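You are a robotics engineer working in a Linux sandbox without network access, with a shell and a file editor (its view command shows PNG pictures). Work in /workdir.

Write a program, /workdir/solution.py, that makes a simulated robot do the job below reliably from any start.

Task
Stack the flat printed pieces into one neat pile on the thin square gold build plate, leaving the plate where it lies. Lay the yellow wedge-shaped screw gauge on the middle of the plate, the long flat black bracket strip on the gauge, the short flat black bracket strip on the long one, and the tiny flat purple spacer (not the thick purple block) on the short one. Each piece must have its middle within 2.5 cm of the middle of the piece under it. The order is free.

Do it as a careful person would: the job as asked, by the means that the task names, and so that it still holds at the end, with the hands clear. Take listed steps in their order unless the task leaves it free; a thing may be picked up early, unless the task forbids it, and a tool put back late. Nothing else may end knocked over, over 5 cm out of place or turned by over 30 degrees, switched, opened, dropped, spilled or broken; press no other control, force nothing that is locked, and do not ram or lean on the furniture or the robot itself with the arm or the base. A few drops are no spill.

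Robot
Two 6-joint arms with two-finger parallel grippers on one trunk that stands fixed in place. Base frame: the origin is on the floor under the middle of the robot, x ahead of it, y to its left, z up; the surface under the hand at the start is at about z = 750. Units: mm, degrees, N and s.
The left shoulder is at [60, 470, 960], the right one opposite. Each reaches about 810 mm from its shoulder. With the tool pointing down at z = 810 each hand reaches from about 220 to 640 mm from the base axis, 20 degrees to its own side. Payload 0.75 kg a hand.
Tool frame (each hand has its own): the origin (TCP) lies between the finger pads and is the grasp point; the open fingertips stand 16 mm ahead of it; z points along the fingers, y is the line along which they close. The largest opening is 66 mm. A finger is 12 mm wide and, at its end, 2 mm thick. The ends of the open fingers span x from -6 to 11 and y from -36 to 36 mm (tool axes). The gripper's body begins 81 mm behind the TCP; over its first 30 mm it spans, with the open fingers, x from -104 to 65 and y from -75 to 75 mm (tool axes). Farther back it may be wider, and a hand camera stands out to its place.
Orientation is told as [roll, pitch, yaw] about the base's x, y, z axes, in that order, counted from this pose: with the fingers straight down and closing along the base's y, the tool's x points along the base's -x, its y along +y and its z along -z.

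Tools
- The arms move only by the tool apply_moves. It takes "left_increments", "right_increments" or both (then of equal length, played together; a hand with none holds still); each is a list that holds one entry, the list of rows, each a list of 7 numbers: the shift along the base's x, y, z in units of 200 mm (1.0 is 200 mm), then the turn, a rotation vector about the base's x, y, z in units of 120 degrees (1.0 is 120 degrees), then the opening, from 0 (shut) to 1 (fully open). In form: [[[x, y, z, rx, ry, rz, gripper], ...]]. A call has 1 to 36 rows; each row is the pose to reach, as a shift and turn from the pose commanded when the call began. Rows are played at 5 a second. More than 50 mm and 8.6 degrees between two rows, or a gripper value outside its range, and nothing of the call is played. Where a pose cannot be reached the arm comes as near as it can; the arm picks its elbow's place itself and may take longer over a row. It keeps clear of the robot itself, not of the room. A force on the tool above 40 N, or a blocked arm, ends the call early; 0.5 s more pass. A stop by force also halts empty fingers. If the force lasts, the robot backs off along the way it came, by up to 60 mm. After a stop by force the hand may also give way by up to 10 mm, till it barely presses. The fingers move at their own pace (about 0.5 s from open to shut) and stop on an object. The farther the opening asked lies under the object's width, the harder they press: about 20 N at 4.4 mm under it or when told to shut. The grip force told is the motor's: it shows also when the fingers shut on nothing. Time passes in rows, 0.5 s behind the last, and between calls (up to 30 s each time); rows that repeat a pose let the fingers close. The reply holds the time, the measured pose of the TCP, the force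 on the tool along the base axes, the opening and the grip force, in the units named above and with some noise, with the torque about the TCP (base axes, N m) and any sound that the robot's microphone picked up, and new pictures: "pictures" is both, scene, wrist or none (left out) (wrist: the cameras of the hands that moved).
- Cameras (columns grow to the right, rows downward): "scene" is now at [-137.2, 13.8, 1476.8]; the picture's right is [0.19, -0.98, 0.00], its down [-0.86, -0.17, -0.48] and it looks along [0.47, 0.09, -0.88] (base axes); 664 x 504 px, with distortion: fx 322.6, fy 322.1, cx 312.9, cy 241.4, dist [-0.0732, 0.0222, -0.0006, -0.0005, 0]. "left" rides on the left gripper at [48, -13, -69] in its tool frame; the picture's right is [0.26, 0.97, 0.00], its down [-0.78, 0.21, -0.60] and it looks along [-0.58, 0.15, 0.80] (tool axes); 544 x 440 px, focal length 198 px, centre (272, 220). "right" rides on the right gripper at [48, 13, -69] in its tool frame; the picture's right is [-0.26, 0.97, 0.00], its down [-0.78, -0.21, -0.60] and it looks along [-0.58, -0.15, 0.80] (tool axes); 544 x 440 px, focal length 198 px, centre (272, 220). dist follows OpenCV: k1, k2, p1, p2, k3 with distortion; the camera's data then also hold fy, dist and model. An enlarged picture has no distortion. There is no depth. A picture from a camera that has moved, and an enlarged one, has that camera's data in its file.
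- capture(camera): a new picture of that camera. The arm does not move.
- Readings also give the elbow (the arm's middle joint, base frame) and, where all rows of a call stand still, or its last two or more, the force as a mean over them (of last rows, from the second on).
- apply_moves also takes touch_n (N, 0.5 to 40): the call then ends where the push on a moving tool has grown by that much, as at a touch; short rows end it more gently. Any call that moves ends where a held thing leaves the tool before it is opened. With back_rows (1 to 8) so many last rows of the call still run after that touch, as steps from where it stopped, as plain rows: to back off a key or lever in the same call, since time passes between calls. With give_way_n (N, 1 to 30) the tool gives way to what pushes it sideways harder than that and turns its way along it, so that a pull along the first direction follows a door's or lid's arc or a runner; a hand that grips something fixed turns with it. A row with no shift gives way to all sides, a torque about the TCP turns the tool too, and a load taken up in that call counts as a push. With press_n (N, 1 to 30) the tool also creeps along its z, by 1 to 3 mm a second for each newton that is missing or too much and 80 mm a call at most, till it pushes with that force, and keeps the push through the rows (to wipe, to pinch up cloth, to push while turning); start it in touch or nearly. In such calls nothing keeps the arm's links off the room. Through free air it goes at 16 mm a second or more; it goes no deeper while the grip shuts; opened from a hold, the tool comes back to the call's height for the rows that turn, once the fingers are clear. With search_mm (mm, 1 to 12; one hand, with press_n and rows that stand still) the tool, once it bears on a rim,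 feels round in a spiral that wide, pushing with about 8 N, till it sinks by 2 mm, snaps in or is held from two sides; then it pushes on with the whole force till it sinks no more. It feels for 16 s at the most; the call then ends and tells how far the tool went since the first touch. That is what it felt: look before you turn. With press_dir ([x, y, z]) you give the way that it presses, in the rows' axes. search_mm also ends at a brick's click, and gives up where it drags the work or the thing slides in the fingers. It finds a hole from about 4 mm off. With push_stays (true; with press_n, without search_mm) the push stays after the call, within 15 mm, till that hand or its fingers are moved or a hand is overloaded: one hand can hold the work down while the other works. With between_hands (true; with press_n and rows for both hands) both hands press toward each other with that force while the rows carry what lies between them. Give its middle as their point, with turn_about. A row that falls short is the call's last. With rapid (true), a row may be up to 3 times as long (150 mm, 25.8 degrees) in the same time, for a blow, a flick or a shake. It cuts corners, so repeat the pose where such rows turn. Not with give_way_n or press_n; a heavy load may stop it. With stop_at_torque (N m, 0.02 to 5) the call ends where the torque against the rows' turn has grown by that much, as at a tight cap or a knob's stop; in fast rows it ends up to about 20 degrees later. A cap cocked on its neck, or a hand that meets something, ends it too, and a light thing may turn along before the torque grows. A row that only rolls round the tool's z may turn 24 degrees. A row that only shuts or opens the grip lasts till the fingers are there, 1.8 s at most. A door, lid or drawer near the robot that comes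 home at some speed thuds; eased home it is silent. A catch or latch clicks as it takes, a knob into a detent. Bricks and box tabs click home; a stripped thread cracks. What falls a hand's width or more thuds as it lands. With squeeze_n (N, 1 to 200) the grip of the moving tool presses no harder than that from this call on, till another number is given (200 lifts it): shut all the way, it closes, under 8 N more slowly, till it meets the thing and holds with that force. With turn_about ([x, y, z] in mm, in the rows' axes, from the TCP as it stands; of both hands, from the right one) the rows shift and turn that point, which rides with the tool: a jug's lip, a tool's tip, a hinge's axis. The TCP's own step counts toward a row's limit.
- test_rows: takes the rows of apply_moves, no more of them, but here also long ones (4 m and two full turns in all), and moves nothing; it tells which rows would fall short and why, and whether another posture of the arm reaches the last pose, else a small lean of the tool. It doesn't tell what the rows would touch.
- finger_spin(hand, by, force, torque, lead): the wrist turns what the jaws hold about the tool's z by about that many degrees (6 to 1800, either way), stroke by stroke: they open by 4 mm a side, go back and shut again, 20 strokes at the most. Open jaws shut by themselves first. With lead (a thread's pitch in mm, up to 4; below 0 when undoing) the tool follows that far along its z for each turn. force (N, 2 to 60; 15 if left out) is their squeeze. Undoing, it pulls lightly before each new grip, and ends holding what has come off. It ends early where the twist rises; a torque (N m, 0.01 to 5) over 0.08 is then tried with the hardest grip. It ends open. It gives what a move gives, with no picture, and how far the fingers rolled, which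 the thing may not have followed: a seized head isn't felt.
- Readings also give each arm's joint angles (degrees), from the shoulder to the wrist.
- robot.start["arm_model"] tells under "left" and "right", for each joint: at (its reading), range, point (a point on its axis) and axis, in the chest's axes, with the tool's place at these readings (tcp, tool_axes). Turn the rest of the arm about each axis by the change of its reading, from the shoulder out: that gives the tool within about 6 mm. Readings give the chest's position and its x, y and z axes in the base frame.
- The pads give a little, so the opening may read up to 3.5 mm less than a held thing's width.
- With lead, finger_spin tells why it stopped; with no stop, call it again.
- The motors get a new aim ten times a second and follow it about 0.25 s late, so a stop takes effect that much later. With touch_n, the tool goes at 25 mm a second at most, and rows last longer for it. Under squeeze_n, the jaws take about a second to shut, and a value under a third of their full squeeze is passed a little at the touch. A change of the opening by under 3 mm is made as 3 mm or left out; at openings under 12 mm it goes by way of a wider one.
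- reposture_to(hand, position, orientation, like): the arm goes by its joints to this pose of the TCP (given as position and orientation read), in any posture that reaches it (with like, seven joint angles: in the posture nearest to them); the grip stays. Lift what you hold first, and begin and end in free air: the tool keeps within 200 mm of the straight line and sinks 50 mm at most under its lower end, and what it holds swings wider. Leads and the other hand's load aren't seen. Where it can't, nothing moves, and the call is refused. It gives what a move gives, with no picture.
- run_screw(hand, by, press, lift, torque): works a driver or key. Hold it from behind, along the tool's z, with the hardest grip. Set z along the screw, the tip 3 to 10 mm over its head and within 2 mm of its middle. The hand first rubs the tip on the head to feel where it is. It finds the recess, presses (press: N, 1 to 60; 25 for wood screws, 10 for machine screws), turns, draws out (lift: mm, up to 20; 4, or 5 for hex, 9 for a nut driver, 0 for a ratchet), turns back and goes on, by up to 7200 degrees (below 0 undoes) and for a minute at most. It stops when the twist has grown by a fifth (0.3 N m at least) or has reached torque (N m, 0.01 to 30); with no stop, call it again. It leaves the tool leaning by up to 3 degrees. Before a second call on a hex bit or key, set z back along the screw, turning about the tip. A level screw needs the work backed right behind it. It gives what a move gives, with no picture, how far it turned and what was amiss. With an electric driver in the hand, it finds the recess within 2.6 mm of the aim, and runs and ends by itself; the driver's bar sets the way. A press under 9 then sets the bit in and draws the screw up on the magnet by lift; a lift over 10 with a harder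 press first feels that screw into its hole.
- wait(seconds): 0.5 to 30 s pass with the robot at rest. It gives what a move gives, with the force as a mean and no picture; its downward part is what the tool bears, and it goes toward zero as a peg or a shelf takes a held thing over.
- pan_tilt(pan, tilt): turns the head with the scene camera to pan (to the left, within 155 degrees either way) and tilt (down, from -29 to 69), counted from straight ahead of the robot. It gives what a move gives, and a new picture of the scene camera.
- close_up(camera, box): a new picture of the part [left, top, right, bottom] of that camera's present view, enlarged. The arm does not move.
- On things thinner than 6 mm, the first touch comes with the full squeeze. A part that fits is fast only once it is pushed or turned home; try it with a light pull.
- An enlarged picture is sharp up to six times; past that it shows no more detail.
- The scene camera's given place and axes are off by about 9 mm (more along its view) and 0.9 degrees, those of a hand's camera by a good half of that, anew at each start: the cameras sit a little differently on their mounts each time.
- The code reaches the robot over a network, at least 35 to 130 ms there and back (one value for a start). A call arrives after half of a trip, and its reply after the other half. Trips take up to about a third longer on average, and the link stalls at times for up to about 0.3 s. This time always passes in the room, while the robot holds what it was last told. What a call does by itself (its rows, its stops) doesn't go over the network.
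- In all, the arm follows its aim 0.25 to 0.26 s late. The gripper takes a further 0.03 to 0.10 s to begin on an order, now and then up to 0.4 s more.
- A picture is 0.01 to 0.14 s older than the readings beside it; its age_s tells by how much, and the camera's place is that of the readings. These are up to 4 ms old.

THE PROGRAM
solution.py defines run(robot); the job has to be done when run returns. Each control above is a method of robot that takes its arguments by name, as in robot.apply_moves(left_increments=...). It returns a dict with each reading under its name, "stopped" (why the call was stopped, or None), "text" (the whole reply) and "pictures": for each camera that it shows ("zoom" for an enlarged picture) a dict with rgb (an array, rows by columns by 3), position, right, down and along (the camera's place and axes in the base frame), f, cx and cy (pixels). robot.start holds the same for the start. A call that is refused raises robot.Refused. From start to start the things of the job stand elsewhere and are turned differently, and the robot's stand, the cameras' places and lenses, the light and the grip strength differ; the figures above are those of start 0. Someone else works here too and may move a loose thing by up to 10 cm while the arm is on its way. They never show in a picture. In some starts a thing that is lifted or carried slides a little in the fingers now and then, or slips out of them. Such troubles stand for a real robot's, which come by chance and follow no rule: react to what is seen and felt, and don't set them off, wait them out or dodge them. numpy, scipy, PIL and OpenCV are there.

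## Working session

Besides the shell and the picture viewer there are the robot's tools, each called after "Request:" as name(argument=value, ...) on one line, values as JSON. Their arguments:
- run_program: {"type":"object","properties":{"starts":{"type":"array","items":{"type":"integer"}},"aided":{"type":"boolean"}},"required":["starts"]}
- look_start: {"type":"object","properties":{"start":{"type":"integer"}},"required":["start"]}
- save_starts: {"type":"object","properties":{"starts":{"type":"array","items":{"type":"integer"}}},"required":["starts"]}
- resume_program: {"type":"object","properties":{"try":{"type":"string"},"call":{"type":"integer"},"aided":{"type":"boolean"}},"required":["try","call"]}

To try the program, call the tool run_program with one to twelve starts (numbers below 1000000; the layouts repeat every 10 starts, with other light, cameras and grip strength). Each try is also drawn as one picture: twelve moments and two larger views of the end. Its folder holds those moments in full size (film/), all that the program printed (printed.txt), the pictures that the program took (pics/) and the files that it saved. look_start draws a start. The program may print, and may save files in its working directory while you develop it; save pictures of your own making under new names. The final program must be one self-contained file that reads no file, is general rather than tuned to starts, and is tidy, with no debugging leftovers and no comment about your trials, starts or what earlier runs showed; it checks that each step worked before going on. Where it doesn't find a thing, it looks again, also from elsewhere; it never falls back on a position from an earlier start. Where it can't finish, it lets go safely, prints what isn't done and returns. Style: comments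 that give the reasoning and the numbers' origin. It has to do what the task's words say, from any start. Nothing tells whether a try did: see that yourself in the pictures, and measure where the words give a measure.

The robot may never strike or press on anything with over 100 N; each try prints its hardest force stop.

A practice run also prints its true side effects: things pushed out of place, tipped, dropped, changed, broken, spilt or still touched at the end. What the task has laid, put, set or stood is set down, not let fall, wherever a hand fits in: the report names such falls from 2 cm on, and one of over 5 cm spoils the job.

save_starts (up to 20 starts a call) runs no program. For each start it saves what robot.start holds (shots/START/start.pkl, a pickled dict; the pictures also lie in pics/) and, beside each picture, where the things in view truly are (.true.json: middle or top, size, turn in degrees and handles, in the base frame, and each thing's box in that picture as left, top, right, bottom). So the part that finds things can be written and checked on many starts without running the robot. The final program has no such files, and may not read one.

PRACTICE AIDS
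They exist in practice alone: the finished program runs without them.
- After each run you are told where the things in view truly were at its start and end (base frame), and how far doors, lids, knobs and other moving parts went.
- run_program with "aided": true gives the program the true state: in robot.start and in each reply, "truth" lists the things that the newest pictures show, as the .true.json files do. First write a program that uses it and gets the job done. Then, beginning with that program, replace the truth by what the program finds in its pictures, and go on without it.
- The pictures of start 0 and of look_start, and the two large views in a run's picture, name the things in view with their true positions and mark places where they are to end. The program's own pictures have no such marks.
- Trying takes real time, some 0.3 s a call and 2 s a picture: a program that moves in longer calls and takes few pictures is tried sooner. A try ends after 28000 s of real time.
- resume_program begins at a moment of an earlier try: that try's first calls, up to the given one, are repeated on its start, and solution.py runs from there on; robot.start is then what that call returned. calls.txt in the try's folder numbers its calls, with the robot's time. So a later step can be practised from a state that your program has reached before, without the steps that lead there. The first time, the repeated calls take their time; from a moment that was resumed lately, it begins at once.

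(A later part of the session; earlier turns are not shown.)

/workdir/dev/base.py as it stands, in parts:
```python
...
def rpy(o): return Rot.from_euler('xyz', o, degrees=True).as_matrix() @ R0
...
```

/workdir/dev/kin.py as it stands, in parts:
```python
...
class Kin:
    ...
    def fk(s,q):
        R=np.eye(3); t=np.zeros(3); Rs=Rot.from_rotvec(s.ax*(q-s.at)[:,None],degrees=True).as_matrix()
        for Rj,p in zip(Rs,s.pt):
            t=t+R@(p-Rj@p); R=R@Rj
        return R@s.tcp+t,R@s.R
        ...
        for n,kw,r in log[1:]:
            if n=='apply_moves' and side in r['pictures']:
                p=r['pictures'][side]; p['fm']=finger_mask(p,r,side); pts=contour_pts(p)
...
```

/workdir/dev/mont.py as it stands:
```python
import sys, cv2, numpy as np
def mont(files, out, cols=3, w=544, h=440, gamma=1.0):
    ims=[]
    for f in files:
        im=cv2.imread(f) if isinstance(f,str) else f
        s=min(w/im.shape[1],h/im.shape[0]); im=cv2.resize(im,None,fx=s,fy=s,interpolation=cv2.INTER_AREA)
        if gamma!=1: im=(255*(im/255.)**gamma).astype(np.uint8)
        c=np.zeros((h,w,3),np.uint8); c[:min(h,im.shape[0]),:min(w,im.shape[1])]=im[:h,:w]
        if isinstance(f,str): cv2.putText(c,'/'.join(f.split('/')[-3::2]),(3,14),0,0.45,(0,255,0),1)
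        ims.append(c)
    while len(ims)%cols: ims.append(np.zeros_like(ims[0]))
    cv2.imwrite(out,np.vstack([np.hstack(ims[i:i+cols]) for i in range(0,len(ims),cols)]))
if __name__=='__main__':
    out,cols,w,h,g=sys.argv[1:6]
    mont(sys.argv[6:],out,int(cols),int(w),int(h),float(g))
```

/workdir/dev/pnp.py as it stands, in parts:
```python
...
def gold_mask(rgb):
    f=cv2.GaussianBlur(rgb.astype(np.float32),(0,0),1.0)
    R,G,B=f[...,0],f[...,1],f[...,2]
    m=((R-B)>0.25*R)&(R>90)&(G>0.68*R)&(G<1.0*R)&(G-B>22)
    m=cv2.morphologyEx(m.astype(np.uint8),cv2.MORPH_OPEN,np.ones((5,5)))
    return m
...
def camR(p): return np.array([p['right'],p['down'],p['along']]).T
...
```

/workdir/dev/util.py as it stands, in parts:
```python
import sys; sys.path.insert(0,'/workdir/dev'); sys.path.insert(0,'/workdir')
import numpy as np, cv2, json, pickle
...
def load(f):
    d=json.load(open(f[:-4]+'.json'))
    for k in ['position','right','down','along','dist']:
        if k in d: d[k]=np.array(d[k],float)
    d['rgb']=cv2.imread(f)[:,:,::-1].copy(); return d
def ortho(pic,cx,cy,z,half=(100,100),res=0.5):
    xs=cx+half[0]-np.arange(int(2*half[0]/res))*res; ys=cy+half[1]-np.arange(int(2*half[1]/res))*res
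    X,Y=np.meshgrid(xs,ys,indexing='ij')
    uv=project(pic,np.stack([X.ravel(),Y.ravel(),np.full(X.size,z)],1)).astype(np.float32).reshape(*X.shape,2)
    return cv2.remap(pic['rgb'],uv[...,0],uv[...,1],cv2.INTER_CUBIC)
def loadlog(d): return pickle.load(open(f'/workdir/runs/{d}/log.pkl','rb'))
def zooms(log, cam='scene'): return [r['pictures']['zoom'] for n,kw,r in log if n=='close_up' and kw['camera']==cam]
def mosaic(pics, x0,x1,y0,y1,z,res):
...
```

```bash
cd /workdir/dev && cat > fing.py <<'EOF'
from kin import *
D=[]
for s in [1,4,6,8]:
    log=loadlog(f'003_start{s}')
    for side in ['left','right']:
        zs=[(r,r['pictures']['zoom']) for n,kw,r in log if n=='close_up' and kw['camera']==side][:3]
        rs=[log[i-1][2] for i,(n,kw,r) in enumerate(log) if n=='close_up' and kw['camera']==side][:3]
        for (r,p),r0 in zip(zs,rs):
            if side+'_position' not in r: r=r0
            Rt=rpy(r[side+'_orientation']); ct=Rt.T@(p['position']-r[side+'_position']); Rc=Rt.T@camR(p)
            m=gold_mask(p['rgb']); g=cv2.GaussianBlur(p['rgb'][...,1].astype(np.float32),(0,0),1)
            m=(g>0.62*np.median(g[:120])).astype(np.uint8)
            cs,_=cv2.findContours(m,cv2.RETR_LIST,cv2.CHAIN_APPROX_NONE); c=max(cs,key=len)
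            ap=cv2.approxPolyDP(c,1.6,True)[:,0]
            w=r[side+'_gripper_width']
            # back-project to the plane y=+-w/2 and z=16
            ray=np.c_[(ap-[p['cx'],p['cy']])/p['f'],np.ones(len(ap))]@Rc.T
            P=ct+ray*((16-ct[2])/ray[:,2])[:,None]
            sel=(np.abs(np.abs(P[:,1])-w/2)<9)&(np.abs(P[:,0])<18)
            print(s,side[0],w,np.round(ct,1),[tuple(np.round(q[:2],1).tolist()) for q in P[sel]])
print(list(r.keys()))
EOF
python3 -W ignore fing.py
python3 - <<'EOF'
import sys; sys.path.insert(0,'/workdir/dev')
from util import *
log=loadlog('003_start6'); z=zooms(log)
def grid(o,half,res,step=10):
    o=o[:,:,::-1].copy(); o=(255*(o/255.)**0.7).astype(np.uint8)
    for v in np.arange(-200,201,step):
        r=int(round((half[0]-v)/res)); c=int(round((half[1]-v)/res))
        if 0<=r<o.shape[0]: cv2.line(o,(0,r),(8,r),(0,255,0),1); cv2.putText(o,str(v),(10,r+4),0,0.35,(0,255,0),1)
        if 0<=c<o.shape[1]: cv2.line(o,(c,0),(c,8),(0,255,0),1); cv2.putText(o,str(v),(c-8,20),0,0.35,(0,255,0),1)
    return o
P='/workdir/runs/002_start0/pics/'
a=grid(ortho(load(P+'002_zoom.png'),286,-174,752,(60,16),0.15),(60,16),0.15)
b=grid(ortho(load(P+'003_zoom.png'),392,287,752,(30,12),0.075),(30,12),0.075,5)
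c=grid(mosaic(z,335-60,335+60,55-16,55+16,751,0.15),(60,16),0.15)
log=loadlog('003_start6'); 
p=[r['pictures']['right'] for n,kw,r in log if n=='apply_moves' and 'right' in r['pictures']]
zz=zooms(log,'right')[-2]['rgb']; zz=zooms(loadlog('003_start1'),'right')[-1]['rgb'][120:320,190:350,::-1]
cv2.imwrite('/workdir/dev/m.png',np.hstack([a,b,c,cv2.resize(zz,None,fx=4,fy=4,interpolation=cv2.INTER_CUBIC)]))
EOF
```

```text
1 l 65.9 [ 48.4 -13.  -69.2] [(6.3, -34.9), (6.3, -32.9), (-4.5, -32.7), (-3.7, 38.6), (7.0, 38.2), (7.5, 39.1), (9.6, 37.8), (10.3, 37.7), (12.5, 41.3), (13.8, 41.8), (15.0, 40.7), (15.4, 40.9)]
1 l 40.0 [ 48.4 -12.7 -69. ] [(6.8, -20.1), (6.8, -18.7), (6.4, -18.2), (-4.0, -18.0), (-10.1, 28.7), (-6.3, 26.1), (-5.8, 23.7), (-7.6, 21.0), (-7.9, 17.3), (-9.9, 12.4), (5.0, 11.7), (6.2, 12.3), (6.0, 14.1), (7.2, 14.8), (5.9, 15.7), (6.2, 17.5), (5.9, 17.9), (4.6, 18.1), (4.4, 17.5), (5.1, 16.3), (3.9, 16.3), (3.6, 18.0), (4.2, 18.8), (3.8, 19.5), (3.0, 19.6), (3.0, 20.5), (1.7, 22.3), (2.1, 23.1), (3.3, 22.9), (3.2, 23.7), (2.2, 24.5), (7.2, 24.8), (6.9, 28.9)]
1 l 20.0 [ 48.5 -12.7 -69. ] [(7.0, -9.0), (6.7, -7.5), (-3.6, -7.2), (-10.1, 16.7), (-9.7, 16.2), (-10.2, 15.2), (-9.6, 14.2), (-9.8, 12.3), (-10.7, 12.5), (-14.7, 10.8), (-15.8, 11.3), (-17.2, 10.4), (-17.1, 4.4), (-17.6, 2.7), (-17.0, 4.0), (-15.3, 4.1), (-14.9, 5.4), (-13.8, 6.0), (-13.5, 4.8), (-12.3, 4.6), (-11.8, 5.8), (-10.3, 6.1), (-10.2, 7.4), (-10.8, 8.5), (-9.7, 8.7), (-8.9, 7.4), (-7.4, 7.1), (-6.9, 7.5), (-7.8, 8.1), (-7.5, 8.6), (-5.5, 8.4), (-5.0, 9.6), (-5.3, 10.1), (-7.0, 10.1), (-6.2, 10.7), (-4.1, 9.7), (-3.1, 10.3), (-1.9, 9.4), (-0.0, 10.2), (1.0, 9.3), (2.3, 9.8), (2.6, 10.4), (3.2, 10.2), (3.0, 8.8), (4.7, 7.8), (5.8, 8.6), (6.4, 7.9), (7.4, 8.2), (6.7, 8.8), (7.0, 9.2), (7.6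, 8.7), (9.8, 9.5), (10.2, 10.3), (8.6, 11.2), (8.8, 12.1), (7.6, 13.1), (8.2, 14.8), (7.1, 16.2), (8.0, 16.6), (7.3, 17.9), (6.6, 18.5)]
1 r 65.9 [ 48.1  12.5 -68.6] [(7.6, -36.7), (9.2, -33.7), (8.9, -33.3), (9.7, -29.9), (8.5, -28.2), (6.6, -29.0), (0.6, -29.2), (1.1, 30.9), (6.7, 30.8), (10.0, 31.0), (10.2, 32.1)]
1 r 40.0 [ 48.   12.4 -68.8] [(6.6, -28.6), (6.6, -27.7), (7.4, -26.2), (9.0, -20.6), (9.8, -18.8), (10.4, -18.3), (9.6, -17.5), (7.7, -17.0), (7.9, -16.6), (7.6, -16.0), (8.8, -14.9), (9.0, -13.0), (9.6, -12.6), (9.4, -11.9), (9.1, -11.9), (8.9, -12.6), (8.2, -12.7), (7.8, -14.2), (7.3, -14.3), (7.2, -15.2), (6.2, -16.0), (6.3, -16.9), (5.2, -17.3), (2.6, -16.9), (0.1, -17.5), (-7.5, 20.9), (-1.4, 19.3), (-2.5, 17.5), (-3.5, 17.2), (-3.2, 16.1), (-5.0, 11.4), (-3.0, 11.5), (-2.9, 12.5), (-2.0, 12.6), (-0.3, 11.5), (0.2, 11.6), (1.4, 12.8), (0.8, 15.7), (2.1, 16.3), (2.7, 17.6), (3.7, 18.4), (2.7, 18.7), (9.8, 19.2), (10.0, 20.1)]
1 r 20.0 [ 47.8  12.3 -68.8] [(7.0, -16.2), (8.5, -13.4), (9.6, -13.2), (8.7, -12.2), (9.2, -11.0), (9.9, -12.6), (10.6, -11.8), (11.6, -12.0), (12.0, -11.5), (10.7, -10.8), (10.0, -11.5), (10.3, -11.1), (9.7, -10.2), (9.6, -8.7), (10.3, -7.8), (10.6, -7.8), (11.0, -9.7), (11.6, -10.0), (12.6, -9.3), (11.9, -8.7), (12.0, -7.9), (10.5, -6.7), (9.1, -8.2), (6.4, -8.2), (7.0, -7.7), (6.2, -6.6), (3.2, -7.6), (1.9, -7.3), (1.6, -6.5), (0.9, -6.4), (0.3, -7.1), (0.8, -8.0), (-0.2, -8.1), (-2.9, -9.7), (-7.6, 11.3), (-8.6, 12.0), (-17.9, 17.5), (-17.0, 16.7), (-15.5, 17.0), (6.7, 10.4), (7.4, 9.8), (9.1, 9.5), (9.7, 10.0), (9.7, 11.4), (5.5, 18.1)]
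4 l 65.9 [ 48.  -13.3 -69.1] [(12.9, -32.5), (12.8, -31.5), (12.3, -31.0), (1.8, -31.0), (1.9, 40.6), (3.7, 40.1), (3.7, 39.5), (7.7, 38.2), (8.2, 37.1), (10.0, 38.3), (10.6, 37.8), (12.0, 38.1), (12.4, 38.7), (12.1, 39.2), (11.0, 39.4), (10.6, 40.2), (12.9, 39.8), (13.7, 41.5), (15.3, 40.6), (15.1, 38.9), (16.1, 39.1), (15.8, 40.3)]
4 l 40.0 [ 47.6 -13.1 -68.9] [(12.7, -18.8), (12.8, -17.3), (12.5, -16.8), (2.0, -16.6), (2.3, 26.3), (12.2, 26.3), (13.0, 26.6)]
4 l 20.0 [ 47.7 -13.4 -69.1] [(12.7, -8.3), (12.9, -7.5), (12.6, -6.3), (-5.5, 18.6), (-6.6, 14.2), (-6.1, 12.9), (-6.7, 9.6), (-6.3, 8.8), (-6.7, 8.0), (-6.0, 7.4), (-4.8, 7.8), (-4.8, 8.7), (-4.0, 9.1), (-2.9, 8.8), (0.0, 9.8), (4.5, 8.1), (6.1, 9.0), (8.1, 8.3), (9.0, 8.8), (9.1, 11.3), (8.1, 12.5), (7.1, 12.7), (7.3, 13.6), (6.5, 14.8), (12.9, 15.4), (12.9, 17.0)]
4 r 65.9 [ 47.4  12.3 -68.6] [(12.5, -38.1), (13.2, -37.2), (12.9, -35.9), (13.8, -31.9), (13.7, -30.6), (10.1, -30.5), (12.0, -29.7), (12.2, -28.6), (11.4, -28.3), (10.6, -28.7), (9.7, -28.2), (9.0, -29.2), (8.4, -29.3), (8.2, -28.5), (9.2, -27.2), (8.5, -26.6), (7.6, -27.0), (7.7, -27.9), (6.4, -28.3), (7.3, -27.0), (6.3, -26.4), (6.4, -25.1), (7.7, -25.6), (7.9, -24.5), (7.1, -24.3), (0.8, -24.8), (0.4, -27.0), (1.2, -28.4), (2.5, -28.7), (1.2, -30.8), (2.4, -31.3), (2.3, -31.7), (-7.6, -39.1), (3.5, 32.1), (13.1, 32.1), (13.4, 33.1)]
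4 r 40.0 [ 47.6  12.4 -68.9] [(13.8, -19.6), (13.6, -18.2), (7.9, -18.0), (7.8, -17.0), (7.4, -16.8), (7.0, -17.3), (7.1, -18.0), (2.7, -18.3), (1.9, -19.0), (0.1, -15.9), (1.7, -15.3), (1.8, -14.0), (0.8, -14.2), (-0.5, -13.6), (-2.2, -15.8), (-0.8, -17.1), (-1.3, -17.8), (-0.7, -19.1), (-1.4, -21.2), (10.0, 11.4), (9.6, 11.6), (8.4, 11.0), (6.7, 12.1), (7.1, 13.3), (6.5, 14.9), (5.7, 15.2), (4.1, 15.1), (5.1, 16.2), (4.5, 17.2), (3.5, 17.5), (3.1, 18.9), (3.4, 19.4), (12.5, 19.8), (13.5, 20.3), (13.4, 21.7)]
4 r 20.0 [ 47.4  12.3 -68.8] [(13.6, -9.7), (13.3, -8.8), (5.2, -8.6), (0.5, -9.8), (-0.2, -9.3), (-1.4, -10.8), (-2.6, -11.0), (-6.5, -13.2), (-17.6, -5.2), (-15.2, -6.2), (-13.5, -5.4), (-10.8, -6.1), (-8.6, -5.3), (-6.7, -6.2), (-6.3, -5.7), (-6.7, -5.1), (-5.6, -3.9), (-5.5, -3.2), (-7.1, -1.5), (-6.2, -1.6), (-4.1, -2.4), (-3.7, 1.3), (-6.7, 1.2), (-5.7, 2.2), (-5.9, 2.7), (-7.8, 2.9), (-8.4, 4.4), (-7.5, 4.9), (-7.1, 4.1), (-6.5, 4.1), (-5.7, 5.1), (-6.8, 6.1), (-8.1, 6.5), (-8.1, 7.0), (-6.6, 7.0), (-5.9, 8.2), (-7.3, 8.9), (-8.6, 7.3), (-9.4, 7.1), (-10.6, 7.8), (-11.6, 7.5), (-12.8, 8.0), (-16.5, 7.3), (3.0, 10.0), (13.2, 10.1), (13.4, 10.5), (13.3, 12.3)]
6 l 65.9 [ 47.6 -13.2 -69.1] [(7.3, -32.1), (7.0, -30.8), (-1.9, -30.8), (-3.9, 31.8), (-2.3, 31.1), (7.0, 31.1), (7.6, 29.9), (8.3, 30.3), (8.3, 31.6), (8.9, 30.4), (9.5, 30.4), (10.1, 32.6), (9.5, 34.2), (10.0, 35.2), (9.4, 35.9), (8.4, 35.7), (8.2, 36.4), (8.8, 37.3), (8.5, 38.2), (7.7, 38.3), (7.6, 37.4), (7.1, 37.1), (6.2, 39.0), (6.9, 40.2), (6.1, 41.0), (4.6, 41.4)]
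6 l 40.0 [ 47.6 -13.3 -69.3] [(7.0, -20.7), (6.9, -18.8), (-2.5, -18.8), (-2.6, 18.5), (6.8, 18.9), (6.9, 20.1), (6.2, 23.1), (7.1, 23.0), (6.6, 23.4), (6.6, 24.1), (8.4, 24.2), (9.7, 23.5), (9.9, 26.2), (8.7, 27.5)]
6 l 19.8 [ 47.6 -13.2 -69.1] [(7.0, -11.0), (6.8, -9.2), (-1.9, -9.1), (-4.8, 9.9), (-5.4, 8.5), (-4.9, 6.4), (-4.5, 6.1), (-4.1, 6.7), (-3.5, 6.7), (-2.5, 5.0), (-0.8, 5.3), (0.3, 5.0), (1.0, 4.1), (2.0, 4.8), (2.5, 6.0), (2.8, 4.8), (4.8, 4.3), (4.8, 5.3), (4.3, 6.0), (5.2, 7.2), (4.8, 8.7), (4.1, 9.1), (6.4, 9.2), (6.9, 9.5), (6.9, 10.4), (4.8, 16.7), (5.3, 16.5), (5.7, 17.2), (7.5, 18.1)]
6 r 65.9 [ 47.3  12.1 -68.8] [(17.9, -39.7), (17.5, -39.4), (16.9, -39.8), (16.7, -40.4), (16.4, -40.0), (17.2, -37.1), (16.3, -36.8), (14.9, -37.9), (15.7, -38.7), (15.1, -39.9), (15.6, -41.1), (14.3, -41.8), (14.1, -41.2), (12.7, -40.7), (14.1, -39.7), (14.3, -38.8), (13.5, -38.8), (14.0, -38.7), (14.7, -37.7), (14.1, -37.5), (14.1, -36.8), (15.5, -35.3), (16.5, -34.9), (16.5, -33.4), (15.2, -32.1), (16.2, -31.8), (17.3, -33.3), (17.7, -30.2), (17.9, -31.6), (17.5, -32.2), (17.1, -31.7), (16.6, -29.2), (14.0, -30.7), (13.7, -30.5), (13.8, -29.4), (14.5, -29.4), (15.2, -28.6), (16.5, -28.3), (16.5, -26.9), (15.9, -26.7), (14.4, -28.3), (13.5, -28.2), (13.0, -28.6), (12.2, -28.3), (12.5, -27.8), (14.0, -27.4), (14.7, -26.6), (14.3, -25.1), (14.9, -24.1), (15.2, -24.0), (15.7, -24.1), (-6.2, -27.1), (-6.2, -28.0), (-7.0, -29.3), (-5.3, -29.5), (-4.0, -28.8), (-3.7, -29.0), (-3.9, -29.9), (-4.7, -29.4), (-5.5, -31.5), (-5.0, -32.5), (-5.8, -33.9), (-5.4, -35.2), (-4.5, -35.5), (-3.7, -34.1), (-3.0, -34.8), (-4.2, -35.7), (-3.7, -35.9), (-3.6, -36.8), (-4.8, -36.8), (-5.5, -37.5), (-4.3, -38.5), (-6.0, -40.1), (6.4, 24.6), (6.0, 25.9), (2.4, 33.4), (-0.3, 40.2), (1.2, 41.7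)]
6 r 40.0 [ 47.5  12.5 -68.7] [(16.0, -28.9), (14.6, -28.7), (14.7, -27.8), (16.1, -28.0), (16.2, -26.8), (15.6, -26.5), (14.0, -28.0), (12.5, -28.4), (11.7, -28.1), (11.7, -27.5), (13.1, -26.7), (14.2, -27.2), (14.4, -26.6), (13.6, -24.9), (14.3, -23.7), (12.2, -22.3), (11.9, -21.1), (9.4, -20.2), (9.0, -19.4), (10.4, -18.3), (9.9, -17.7), (8.5, -17.9), (7.9, -18.6), (6.7, -17.6), (5.8, -18.1), (5.6, -17.3), (6.6, -16.7), (7.4, -17.4), (8.6, -17.1), (9.1, -15.9), (10.8, -15.6), (11.0, -15.0), (9.8, -15.2), (8.5, -13.3), (6.9, -13.5), (7.0, -12.5), (6.4, -11.3), (-0.4, 11.5), (6.2, 11.8), (6.4, 13.1)]
6 r 19.8 [ 47.2  12.7 -68.5] [(10.3, -18.3), (11.4, -17.5), (12.2, -17.3), (12.8, -18.1), (13.7, -18.1), (13.7, -17.4), (13.0, -17.0), (13.1, -15.9), (11.8, -16.4), (11.4, -16.0), (9.8, -17.7), (8.4, -17.3), (6.8, -18.3), (6.2, -17.4), (7.8, -17.2), (8.4, -15.8), (9.6, -15.7), (10.5, -15.0), (10.1, -14.5), (9.7, -15.0), (9.1, -14.9), (8.1, -13.2), (8.7, -13.5), (9.3, -13.1), (9.5, -11.7), (6.8, -11.0), (6.4, -12.3), (7.6, -12.9), (6.2, -13.2), (5.9, -9.9), (4.7, -9.7), (4.1, -8.5), (3.1, -8.5), (2.3, -10.0), (0.6, -8.6), (0.9, -7.3), (1.4, -7.0), (1.8, -7.7), (1.5, -8.3), (2.8, -8.6), (3.4, -5.9), (2.9, -5.5), (2.2, -6.4), (0.5, -5.0), (-0.3, -4.9), (-0.4, -4.6), (0.8, -3.9), (-1.3, -1.4), (-2.2, -1.8), (-2.9, -2.2), (-3.8, -1.6), (-0.8, 2.3), (5.2, 2.3), (6.3, 2.7), (6.0, 4.4), (2.5, 9.0), (3.5, 9.8), (2.9, 10.3), (2.9, 11.5), (1.9, 11.9), (1.0, 11.3), (0.1, 11.9), (-0.1, 12.5), (0.5, 13.1), (0.3, 13.7), (0.8, 14.6), (-0.4, 15.1), (-0.6, 16.5), (0.9, 17.3), (-0.5, 17.8)]
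8 l 66.1 [ 47.3 -12.3 -69.2] [(12.0, -34.5), (11.7, -33.2), (1.6, -33.1)]
8 l 39.9 [ 47.4 -12.3 -69.2] [(12.0, -22.0), (11.9, -20.0), (2.1, -19.8), (-8.8, 23.8), (-9.5, 23.6), (-9.5, 21.8), (-8.9, 20.7), (-10.7, 21.1), (-11.0, 22.6), (-12.5, 22.2), (-12.7, 21.3), (-11.4, 20.2), (-11.5, 18.1), (-12.6, 18.4), (-13.5, 19.3), (-13.1, 20.1), (-13.6, 20.7), (-14.8, 19.9), (-15.2, 18.3), (-16.1, 18.8), (-16.6, 18.6), (-16.7, 16.3), (-17.8, 15.9), (-0.4, 11.2), (-0.1, 11.8), (1.4, 11.2), (1.1, 13.0), (-0.3, 13.3), (-0.2, 13.6), (1.2, 13.5), (1.7, 14.0), (0.3, 14.9), (-0.0, 15.7), (-0.8, 16.0), (-2.3, 15.7), (-3.2, 17.1), (-3.0, 18.6), (-2.2, 18.7), (-1.1, 17.0), (-0.6, 18.3), (-0.9, 18.8), (-3.1, 19.4), (-3.8, 20.6), (-5.6, 21.1), (-7.1, 20.7), (-6.0, 22.4), (-4.7, 23.0), (-4.7, 23.9), (-1.8, 22.6), (-1.5, 21.3), (-0.9, 22.0), (1.3, 20.8), (11.8, 21.2), (11.5, 23.5), (11.8, 23.9)]
8 l 20.1 [ 47.5 -12.5 -69.1] [(11.3, -12.8), (12.1, -10.7), (11.8, -9.7), (-0.5, -9.7), (-18.0, 17.4), (-17.2, 16.8), (-17.3, 16.2), (-16.9, 11.4), (-15.7, 10.5), (-13.1, 11.0), (-13.1, 12.0), (-14.7, 12.5), (-16.0, 12.1), (-16.6, 13.3), (-17.2, 13.1), (-17.0, 11.9), (-17.3, 13.3), (-17.0, 14.7), (-14.7, 12.5), (-13.4, 12.8), (-11.8, 10.8), (-11.0, 11.1), (-10.6, 12.7), (-7.9, 12.9), (-7.3, 12.4), (-7.8, 11.4), (-6.7, 10.7), (-5.5, 11.8), (-5.4, 13.2), (-4.0, 12.5), (-2.8, 11.0), (-2.0, 10.8), (-1.6, 11.5), (0.0, 10.8), (3.1, 10.3), (3.5, 9.7), (5.4, 9.0), (7.1, 10.5), (11.7, 10.7), (11.7, 12.7)]
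8 r 66.1 [ 48.3  13.1 -68.2] [(14.4, -41.2), (8.8, -40.7), (9.5, -37.8), (9.2, -36.1), (-1.7, -36.2), (-6.5, -39.8), (-2.4, 38.1), (3.5, 37.9), (9.2, 38.2), (9.4, 39.4)]
8 r 39.9 [ 47.9  13.  -68.7] [(9.3, -23.3), (9.1, -22.0), (8.5, -21.7), (-1.8, -21.8), (-2.6, 23.1), (8.7, 23.3), (9.0, 24.5), (8.6, 26.1)]
8 r 20.1 [ 48.   13.  -68.7] [(9.0, -12.2), (8.9, -10.7), (7.9, -10.4), (-2.0, -10.5), (-2.9, 11.8), (7.3, 12.2), (8.8, 11.8), (9.0, 13.4)]
['stopped', 'text', 'clock', 'left_position', 'left_orientation', 'left_ft_force', 'left_mean force', 'left_wrist_torque', 'left_gripper_width', 'left_grasp_force', 'left_joint angles', 'left_elbow', 'right_position', 'right_orientation', 'right_ft_force', 'right_mean force', 'right_wrist_torque', 'right_gripper_width', 'right_grasp_force', 'right_joint angles', 'right_elbow', "right joints allow a turn about the tool's z of", 'chest position', 'chest axes', 'head pan, tilt', 'truth', 'pictures']
```

View /workdir/dev/m.png

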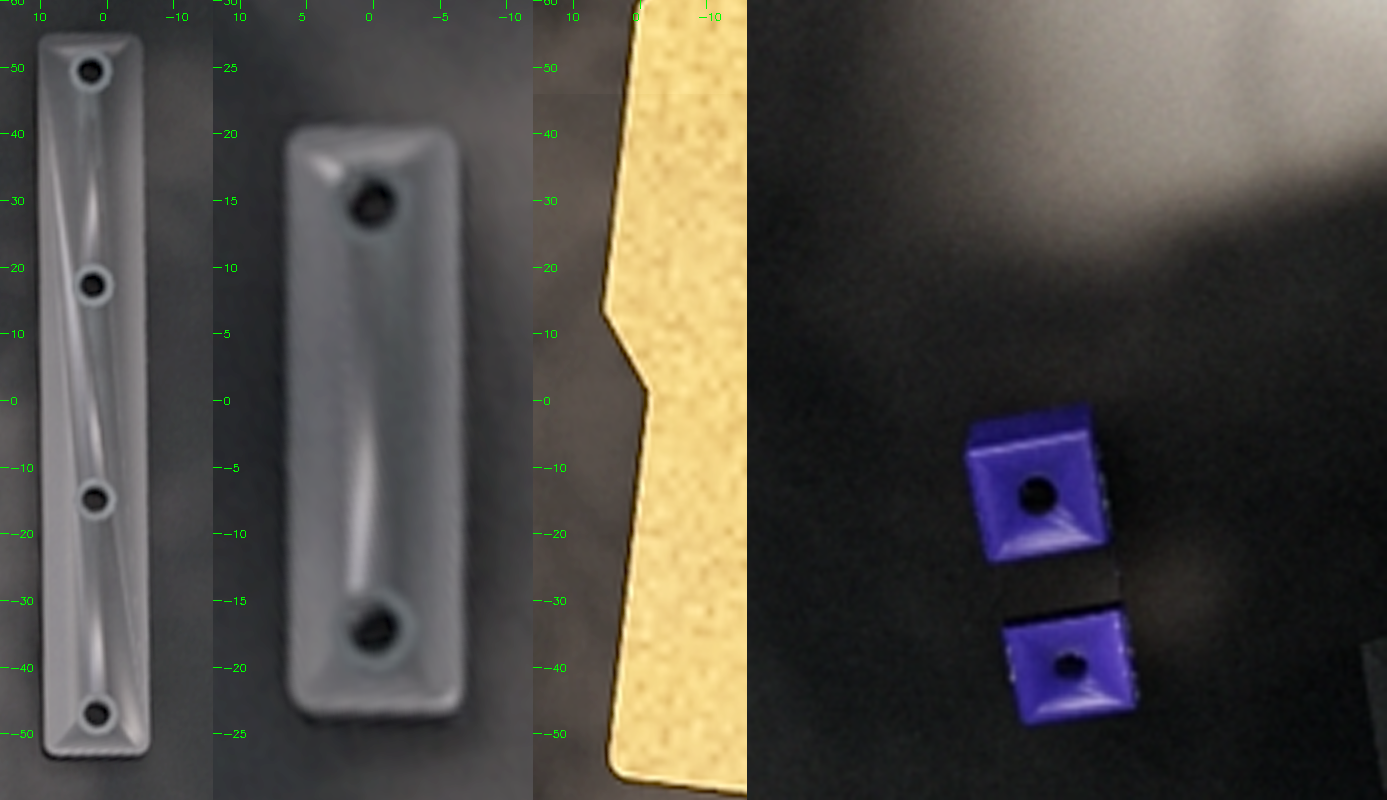

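```bash
cd /workdir/dev && python3 -W ignore - <<'EOF'
from kin import *
for s in [1,4,8]:
    log=loadlog(f'003_start{s}')
    for side in ['left','right']:
        K=Kin(log[0][2]['arm_model'][side]); A=[];B=[];Cc=[]; Rr=[]
        for n,kw,r in log:
            if n!='close_up' and side in r.get('pictures',{}):
                p=r['pictures'][side]; Rt=rpy(r[side+'_orientation']); A.append(Rt.T@(p['position']-r[side+'_position'])); Rr.append(Rt.T@camR(p))
                t,R=K.fk(np.array(r[side+'_joint angles'])[J]); B.append(t-r[side+'_position']); Cc.append(Rot.from_matrix(R@Rt.T).as_rotvec(degrees=True))
        Rm=Rot.from_matrix(Rr); e=(Rm*Rm.mean().inv()).as_rotvec(degrees=True)
        print(s,side,'ct',np.round(np.mean(A,0),2),np.round(np.std(A,0),2),'rot sd',np.round(e.std(0),2),'fk-read',np.round(np.mean(B,0),1),np.round(np.std(B,0),1),np.round(np.std(Cc,0),2),'f',p['f'],p.get('dist'))
EOF
```

```text
1 left ct [ 48.19 -12.88 -69.17] [0.33 0.21 0.13] rot sd [0.04 0.03 0.03] fk-read [-0.1  0.2 -0.2] [0.2 0.2 0.3] [0.06 0.05 0.05] f 198.4 None
1 right ct [ 47.98  12.35 -68.73] [0.21 0.16 0.13] rot sd [0.04 0.04 0.03] fk-read [0.1 0.  0.1] [0.2 0.3 0.2] [0.05 0.05 0.04] f 198.4 None
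4 left ct [ 47.72 -13.13 -69.16] [0.36 0.23 0.17] rot sd [0.04 0.07 0.03] fk-read [-0.  0.  0.] [0.2 0.3 0.3] [0.06 0.05 0.06] f 198.4 None
4 right ct [ 47.56  12.32 -68.6 ] [0.25 0.2  0.2 ] rot sd [0.04 0.05 0.03] fk-read [0.  0.  0.1] [0.2 0.2 0.2] [0.04 0.04 0.05] f 198.4 None
8 left ct [ 47.59 -12.3  -69.13] [0.35 0.15 0.14] rot sd [0.05 0.06 0.03] fk-read [ 0.  0. -0.] [0.2 0.3 0.3] [0.04 0.04 0.05] f 198.4 None
8 right ct [ 47.82  13.04 -68.65] [0.31 0.17 0.13] rot sd [0.07 0.03 0.03] fk-read [-0.1  0.  -0.1] [0.2 0.3 0.3] [0.04 0.04 0.05] f 198.4 None
```

```bash
cd /workdir/dev && cat > p1_geometry.py <<'EOF'
import itertools
from collections import namedtuple

import cv2
import numpy as np
from scipy import ndimage
from scipy.spatial.transform import Rotation

# ---------------------------------------------------------------------------
# Geometry.  Lengths are in mm and angles in degrees throughout.
# ---------------------------------------------------------------------------

BENCH_Z = 750.0                      # from the task; refined by sight and touch
UP = np.array([0.0, 0.0, 1.0])
FINGERS_DOWN = np.diag([-1.0, 1.0, -1.0])    # tool axes at orientation 0, 0, 0

Spot = namedtuple("Spot", "x y yaw")         # where a flat thing lies


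def turn(vector):
    """Rotation matrix of a rotation vector."""
    return Rotation.from_rotvec(vector, degrees=True).as_matrix()


def turn_between(start, end):
    """Rotation vector, in base axes, that takes one set of axes to another."""
    return Rotation.from_matrix(end @ start.T).as_rotvec(degrees=True)


def wrap(angle, period=360.0):
    return (angle + period / 2) % period - period / 2


def heading(yaw):
    return np.array([np.cos(np.radians(yaw)), np.sin(np.radians(yaw))])


def bearing(vector):
    return float(np.degrees(np.arctan2(vector[1], vector[0])))


def middle(spot):
    return np.array([spot.x, spot.y])


def to_bench(spot, points):
    """Points given in a thing's own axes, in the base's x and y."""
    own_axes = np.array([heading(spot.yaw), heading(spot.yaw + 90)])
    return np.asarray(points, float) @ own_axes + middle(spot)


def to_own(spot, points):
    own_axes = np.array([heading(spot.yaw), heading(spot.yaw + 90)])
    return (np.asarray(points, float) - middle(spot)) @ own_axes.T


def at_height(points, z):
    points = np.asarray(points, float)
    return np.concatenate([points, np.full(points.shape[:-1] + (1,), z)], axis=-1)


def rectangle(length, width):
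    return np.array([[-1, -1], [1, -1], [1, 1], [-1, 1]]) * [length / 2, width / 2]


def along_lines(lines, spacing, inset=0.0):
    """Evenly spaced points on straight lines, and each line's direction."""
    points, directions = [], []
    for start, end in lines:
        start, end = np.array(start, float), np.array(end, float)
        length = np.linalg.norm(end - start)
        count = max(2, int((length - 2 * inset) / spacing) + 1)
        for distance in np.linspace(inset, length - inset, count):
            points.append(start + (end - start) * distance / length)
            directions.append((end - start) / length)
    return np.array(points), np.array(directions)


def sides(outline):
    return list(zip(outline, np.roll(outline, -1, axis=0)))


def gap_to(outline, point):
    """Distance of a point from an outline, negative inside it."""
    return -cv2.pointPolygonTest(outline.astype(np.float32), tuple(map(float, point)), True)


class Picture:
    """A picture with the best known pose of its camera."""

    def __init__(self, data, place=None, axes=None):
        self.data = data
        self.rgb = data["rgb"]
        self.place = np.array(data["position"], float) if place is None else place
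        told = np.array([data["right"], data["down"], data["along"]], float).T
        self.axes = told if axes is None else axes
        self.hidden = np.zeros(self.rgb.shape[:2], np.uint8)

    def project(self, points):
        """Pixels of base-frame points; far outside for points behind the camera."""
        data = self.data
        local = (np.asarray(points, float) - self.place) @ self.axes
        depth = np.maximum(local[..., 2], 1e-3)
        x, y = np.clip(local[..., 0] / depth, -20, 20), np.clip(local[..., 1] / depth, -20, 20)
        if data.get("dist") is not None:
            k1, k2, p1, p2, k3 = data["dist"]
            r2 = np.minimum(x * x + y * y, 3.0)      # the lens model holds only in view
            radial = 1 + k1 * r2 + k2 * r2 ** 2 + k3 * r2 ** 3
            x, y = (x * radial + 2 * p1 * x * y + p2 * (r2 + 2 * x * x),
                    y * radial + 2 * p2 * x * y + p1 * (r2 + 2 * y * y))
        return np.stack([data["f"] * x + data["cx"],
                         data.get("fy", data["f"]) * y + data["cy"]], axis=-1)

    def shows(self, pixels, margin=2):
        """Which pixels lie inside the picture and are not behind the fingers."""
        height, width = self.hidden.shape
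        u, v = pixels[..., 0], pixels[..., 1]
        inside = (u >= margin) & (u < width - margin) & (v >= margin) & (v < height - margin)
        rows, columns = np.clip(v, 0, height - 1).astype(int), np.clip(u, 0, width - 1).astype(int)
        return inside & (self.hidden[rows, columns] == 0)

    def hide(self, points):
        """Mark what lies behind the convex body with these corners."""
        corners = np.round(self.project(points)).astype(np.int32)
        cv2.fillConvexPoly(self.hidden, cv2.convexHull(corners), 1)

    def box_around(self, points):
        """The close_up box that takes in these points, in the picture's proportions."""
        height, width = self.hidden.shape
        pixels = np.clip(self.project(points), 0, [width, height])
        low, high = pixels.min(axis=0), pixels.max(axis=0)
        # Enlarging more than six times shows no more detail.
        share = np.clip(max((high - low) / [width, height]), 1 / 6, 1)
        size = share * np.array([width, height])
        corner = np.clip((low + high - size) / 2, 0, [width, height] - size)
        return [int(value) for value in (*corner, *(corner + size))]


def goldness(rgb):
    """High on yellow and gold, near zero on anything grey, be it dark or glaring."""
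    rgb = rgb.astype(np.float32)
    return (rgb[..., 0] + rgb[..., 1]) / 2 - rgb[..., 2]


# A set of model edges in one picture: `where` maps the unknowns to the pixels
# of the edge points and of points a little ahead on each edge; `image` falls
# across every edge from its left to its right, as seen in the picture's plane;
# `reach` scales the search width with the picture's enlargement.
Edges = namedtuple("Edges", "picture image where reach")


def edge_normals(pixels, ahead):
    tangent = ahead - pixels
    tangent /= np.linalg.norm(tangent, axis=-1, keepdims=True) + 1e-9
    return np.stack([-tangent[..., 1], tangent[..., 0]], axis=-1)


def nearest_edges(edges, unknowns, width):
    """Look across each model edge for the steepest fall in the image.

    Returns the normals, the pixels found, whether each point is in view and
    whether an edge was found there.
    """
    pixels, ahead = edges.where(unknowns)
    normals = edge_normals(pixels, ahead)
    steps = np.arange(-width, width + 0.1, 0.5) * edges.reach
    probes = pixels[:, None] + steps[:, None] * normals[:, None]
    profile = ndimage.map_coordinates(edges.image, [probes[..., 1], probes[..., 0]],
                                      order=1, mode="nearest")
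    fall = -np.gradient(profile, axis=1) * edges.picture.shows(probes)
    peak = fall.argmax(axis=1)
    # The centre of the fall's upper half gives the edge to a fraction of a pixel.
    near = np.abs(np.arange(len(steps)) - peak[:, None]) <= 4
    mass = np.maximum(fall - fall.max(axis=1, keepdims=True) / 2, 0) * near
    offset = (mass * steps).sum(axis=1) / (mass.sum(axis=1) + 1e-9)
    in_view = edges.picture.shows(pixels, margin=4)
    # Grain and the plate's speckle fall by less than 3 grey levels a step.
    found = in_view & (fall.max(axis=1) > 3) & (peak > 0) & (peak < len(steps) - 1)
    return normals, pixels + offset[:, None] * normals, in_view, found


def fit_edges(edge_sets, start, expected, spread, widths=(16, 12, 8, 6, 4, 3, 3, 3)):
    """Move the unknowns till the model edges lie on the pictures' edges.

    Gauss-Newton with a narrowing search, outliers weighted down, and a prior
    `expected` +- `spread`.  Returns the unknowns and, for each edge set, how
    many points were in view and how many of them fit within a pixel.
    """
    unknowns = np.array(start, float)
    for width in widths:
        normal_matrix = np.diag(1 / spread ** 2)
        right_side = (expected - unknowns) / spread ** 2
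        tally = []
        for edges in edge_sets:
            normals, targets, in_view, found = nearest_edges(edges, unknowns, width)

            def misses(values):
                return ((targets - edges.where(values)[0]) * normals).sum(axis=1) / edges.reach

            miss = misses(unknowns)
            slopes = np.array([(miss - misses(unknowns + step)) / 0.01
                               for step in 0.01 * np.eye(len(unknowns))]).T
            weight = found / (1 + (miss / (width / 3)) ** 2) ** 2
            normal_matrix += slopes.T @ (slopes * weight[:, None])
            right_side += slopes.T @ (weight * miss)
            tally.append((in_view.sum(), (found & (np.abs(miss) < 1)).sum()))
        unknowns += np.linalg.solve(normal_matrix, right_side)
    return unknowns, np.array(tally)
EOF
cat > fing2.py <<'EOF'
from util import loadlog, mont, rpy
from p1_geometry import *
# model unknowns: a1,a2,t,(sx,sy) outer edge, s3 far inner edge
def lines(m,w):
    a1,a2,t,sx,sy,s3=m; L=[]
    for sg in (1,-1):
        h=w/2
        outer=((a1+sx*14,sg*(h+t+sy*14),2),(a1+sx*.5,sg*(h+t+sy*.5),15.5))
        tip=((a1-1,sg*h,16),(a2+1,sg*h,16))
        far=((a2+s3*1,sg*h,15),(a2+s3*14,sg*h,2))
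        for l in (outer,tip,far): L.append(l if sg>0 else l[::-1])
    P=[];D=[]
    for a,b in L:
        a,b=np.array(a),np.array(b)
        for u in np.linspace(0,1,12): P.append(a+(b-a)*u); D.append(b-a)
    return np.array(P),np.array(D)*0.05
sets=[];k=0;info=[]
m0=np.array([5.2,-5.2,1.5,0.3,0.6,-0.2]); x0=list(m0)
for s in [1,4,6,8]:
    log=loadlog(f'003_start{s}')
    for side in ['left','right']:
        rs=[r for n,kw,r in log if n=='close_up' and kw['camera']==side][:3]
        es=[]
        for r in rs:
            p=Picture(r['pictures']['zoom']); Rt=rpy(r[side+'_orientation']); ct=Rt.T@(p.place-r[side+'_position']); Rc=Rt.T@p.axes
            def where(x,p=p,ct=ct,Rc=Rc,w=r[side+'_gripper_width'],k=k):
                P,D=lines(x[:6],w+x[6+7*k+6]); q=Picture(p.data,ct+x[6+7*k:9+7*k],turn(x[9+7*k:12+7*k])@Rc)
                return q.project(P),q.project(P+D)
            img=cv2.GaussianBlur(goldness(p.rgb),(0,0),1.5)
            es.append(Edges(p,img,where,2.0))
        # coarse search
        G=np.stack(np.meshgrid(*[np.arange(-10,10.1,0.8)]*3),-1).reshape(-1,3); score=0
        for e,r in zip(es,rs):
            p=e.picture; Rt=rpy(r[side+'_orientation']); ct=Rt.T@(p.place-r[side+'_position']); q=Picture(p.data,ct,Rt.T@p.axes)
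            P,D=lines(m0,r[side+'_gripper_width']); P,D=P[::3],D[::3]; n=edge_normals(q.project(P),q.project(P+D)); uv=q.project(P[None]-G[:,None])
            im=cv2.GaussianBlur(e.image,(0,0),2); S=lambda u: ndimage.map_coordinates(im,[u[...,1],u[...,0]],order=0,mode='nearest')
            score=score+np.clip(S(uv-5*n)-S(uv+5*n),-40,40).mean(1)
        g=G[score.argmax()]; print(s,side,np.round(g,1),round(score.max()/3,1),round(score.min()/3,1))
        x0+=list(g)+[0]*4; sets+=es; k+=1
x0=np.array(x0); mean=np.r_[m0,np.zeros(7*k)]; sp=np.r_[0.05,2,1,1,1,1,[3,3,3,.3,.3,.3,.5]*k]
x,t=fit_edges(sets,x0,mean,sp,(8,8,6,6,4,4,3,3,3))
print(np.round(x[:6],2)); print(np.round(x[6:].reshape(-1,7),2)); print(t.T)
ims=[]
for e in sets[1::3]:
    im=e.picture.rgb[:,:,::-1].copy()
    for u in e.where(x)[0]: cv2.circle(im,tuple(np.round(u).astype(int)),1,(255,0,0),-1)
    ims.append(im[40:330])
mont(ims,'m.png',4,440,240)
EOF
python3 -W ignore fing2.py
```

```text
Traceback (most recent call last):
  File "/workdir/dev/fing2.py", line 25, in <module>
    p=Picture(r['pictures']['zoom']); Rt=rpy(r[side+'_orientation']); ct=Rt.T@(p.place-r[side+'_position']); Rc=Rt.T@p.axes
                                             ~^^^^^^^^^^^^^^^^^^^^^
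KeyError: 'left_orientation'
```

View /workdir/dev/m.png

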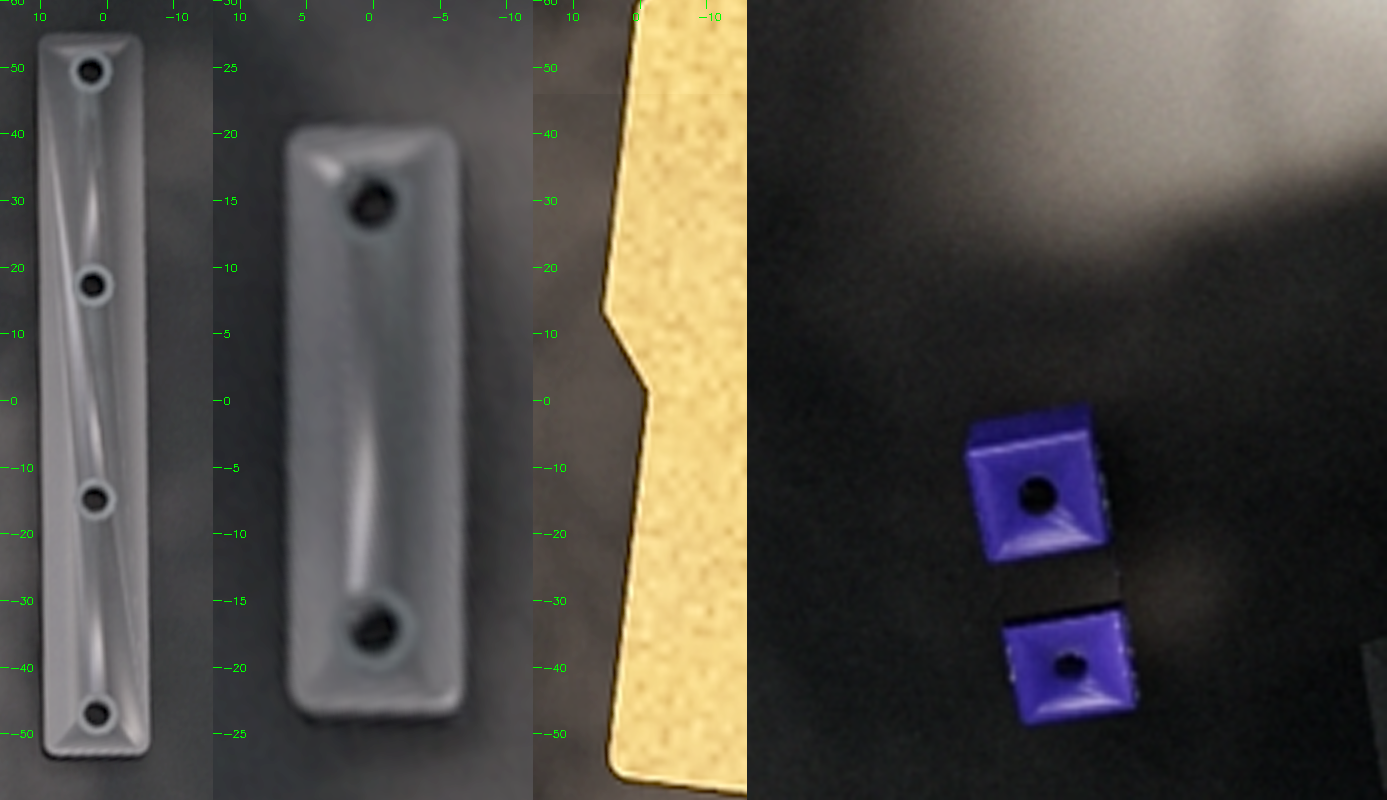

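```bash
cd /workdir/dev && sed -i "s/rs=\[r for n,kw,r in log if n=='close_up' and kw\['camera'\]==side\]\[:3\]/rs=[{**log[i-1][2],**r} for i,(n,kw,r) in enumerate(log) if n=='close_up' and kw['camera']==side][:3]/" fing2.py && python3 -W ignore fing2.py
```

```text
1 left [10.   8.4  2. ] 3.7 -28.4
1 right [ 10.  -10.   -6.8] 4.3 -27.4
4 left [7.6 5.2 1.2] 4.3 -31.0
4 right [10.   1.2  1.2] 4.7 -34.7
6 left [7.6 6.8 4.4] 3.3 -36.0
6 right [ 9.2 -4.4  9.2] 4.0 -31.3
8 left [ 6.8 -8.4 -3.6] 2.4 -25.7
8 right [10.  -8.4 10. ] 2.7 -30.0
[ 5.19 -7.28 -0.64 -0.03  0.47  0.41]
[[ 5.58  8.15  0.94 -0.11  0.08 -0.11 -0.11]
 [ 4.12 -5.33  1.47  0.1   0.07  0.08 -0.01]
 [ 1.21  1.68  1.09 -0.    0.04 -0.01  0.02]
 [ 6.83  1.35  2.5  -0.08  0.12  0.06 -0.13]
 [ 6.39  4.41  0.91 -0.05  0.11 -0.04 -0.27]
 [ 7.24 -4.18  2.31  0.04  0.13  0.09 -0.06]
 [ 4.36 -0.51  2.21  0.01  0.08 -0.   -0.06]
 [-0.33 -0.35 -0.35  0.01 -0.01 -0.    0.01]]
[[53 72 72 57 72 72 66 72 72 70 72 72 66 72 72 61 72 72 69 72 72 68 72 72]
 [ 0  4  0  0 14  2  0 12  0  1  1  7  1 13  3  0  0  0  1  1  2  1  0  2]]
```

```bash
cd /workdir/dev && sed -i "s/L.append(l if sg>0 else l\[::-1\])/L.append(l if sg<0 else l[::-1])/" fing2.py && python3 -W ignore fing2.py
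```

```text
1 left [-4.4 -2.   6.8] 28.4 -2.8
1 right [-0.4 -0.4 -6. ] 26.6 -4.6
4 left [-10.   -2.8   8.4] 30.7 -4.0
4 right [-6.  -0.4 -2.8] 35.4 -4.0
6 left [ 1.2 -0.4 -3.6] 36.1 -3.2
6 right [ 2.   7.6 -3.6] 30.4 -3.7
8 left [-6.   0.4  2. ] 25.3 -2.4
8 right [-7.6 -2.  10. ] 29.3 -2.6
[ 5.21 -4.68  1.62  0.22  0.41 -0.15]
[[-4.740e+00 -2.570e+00  6.790e+00 -6.100e-01  3.000e-02  2.500e-01
   1.500e-01]
 [-5.800e-01  7.000e-01 -7.680e+00 -8.000e-02 -2.200e-01  6.700e-01
  -3.000e-02]
 [-1.009e+01 -2.630e+00  6.940e+00  2.800e-01 -1.500e-01  2.400e-01
  -6.000e-02]
 [-6.360e+00 -3.300e-01 -3.970e+00 -5.000e-02 -1.000e-01 -1.300e-01
   4.000e-02]
 [ 8.500e-01 -5.100e-01 -5.570e+00  3.900e-01  1.000e-02 -3.400e-01
   8.000e-02]
 [ 2.130e+00  7.020e+00 -6.130e+00 -8.500e-01  2.000e-02  1.000e-01
   1.900e-01]
 [-7.180e+00  2.400e-01  1.690e+00  3.400e-01 -6.000e-02 -9.000e-02
   7.000e-02]
 [-8.150e+00 -1.730e+00  9.670e+00  2.400e-01 -3.000e-02  1.200e-01
   9.000e-02]]
[[61 72 72 72 72 72 58 71 72 66 72 72 71 72 72 66 72 72 62 72 72 53 72 72]
 [45 55 62 67 65 52 54 61 63 63 66 65 71 66 64 52 65 63 32 49 64 38 66 65]]
```

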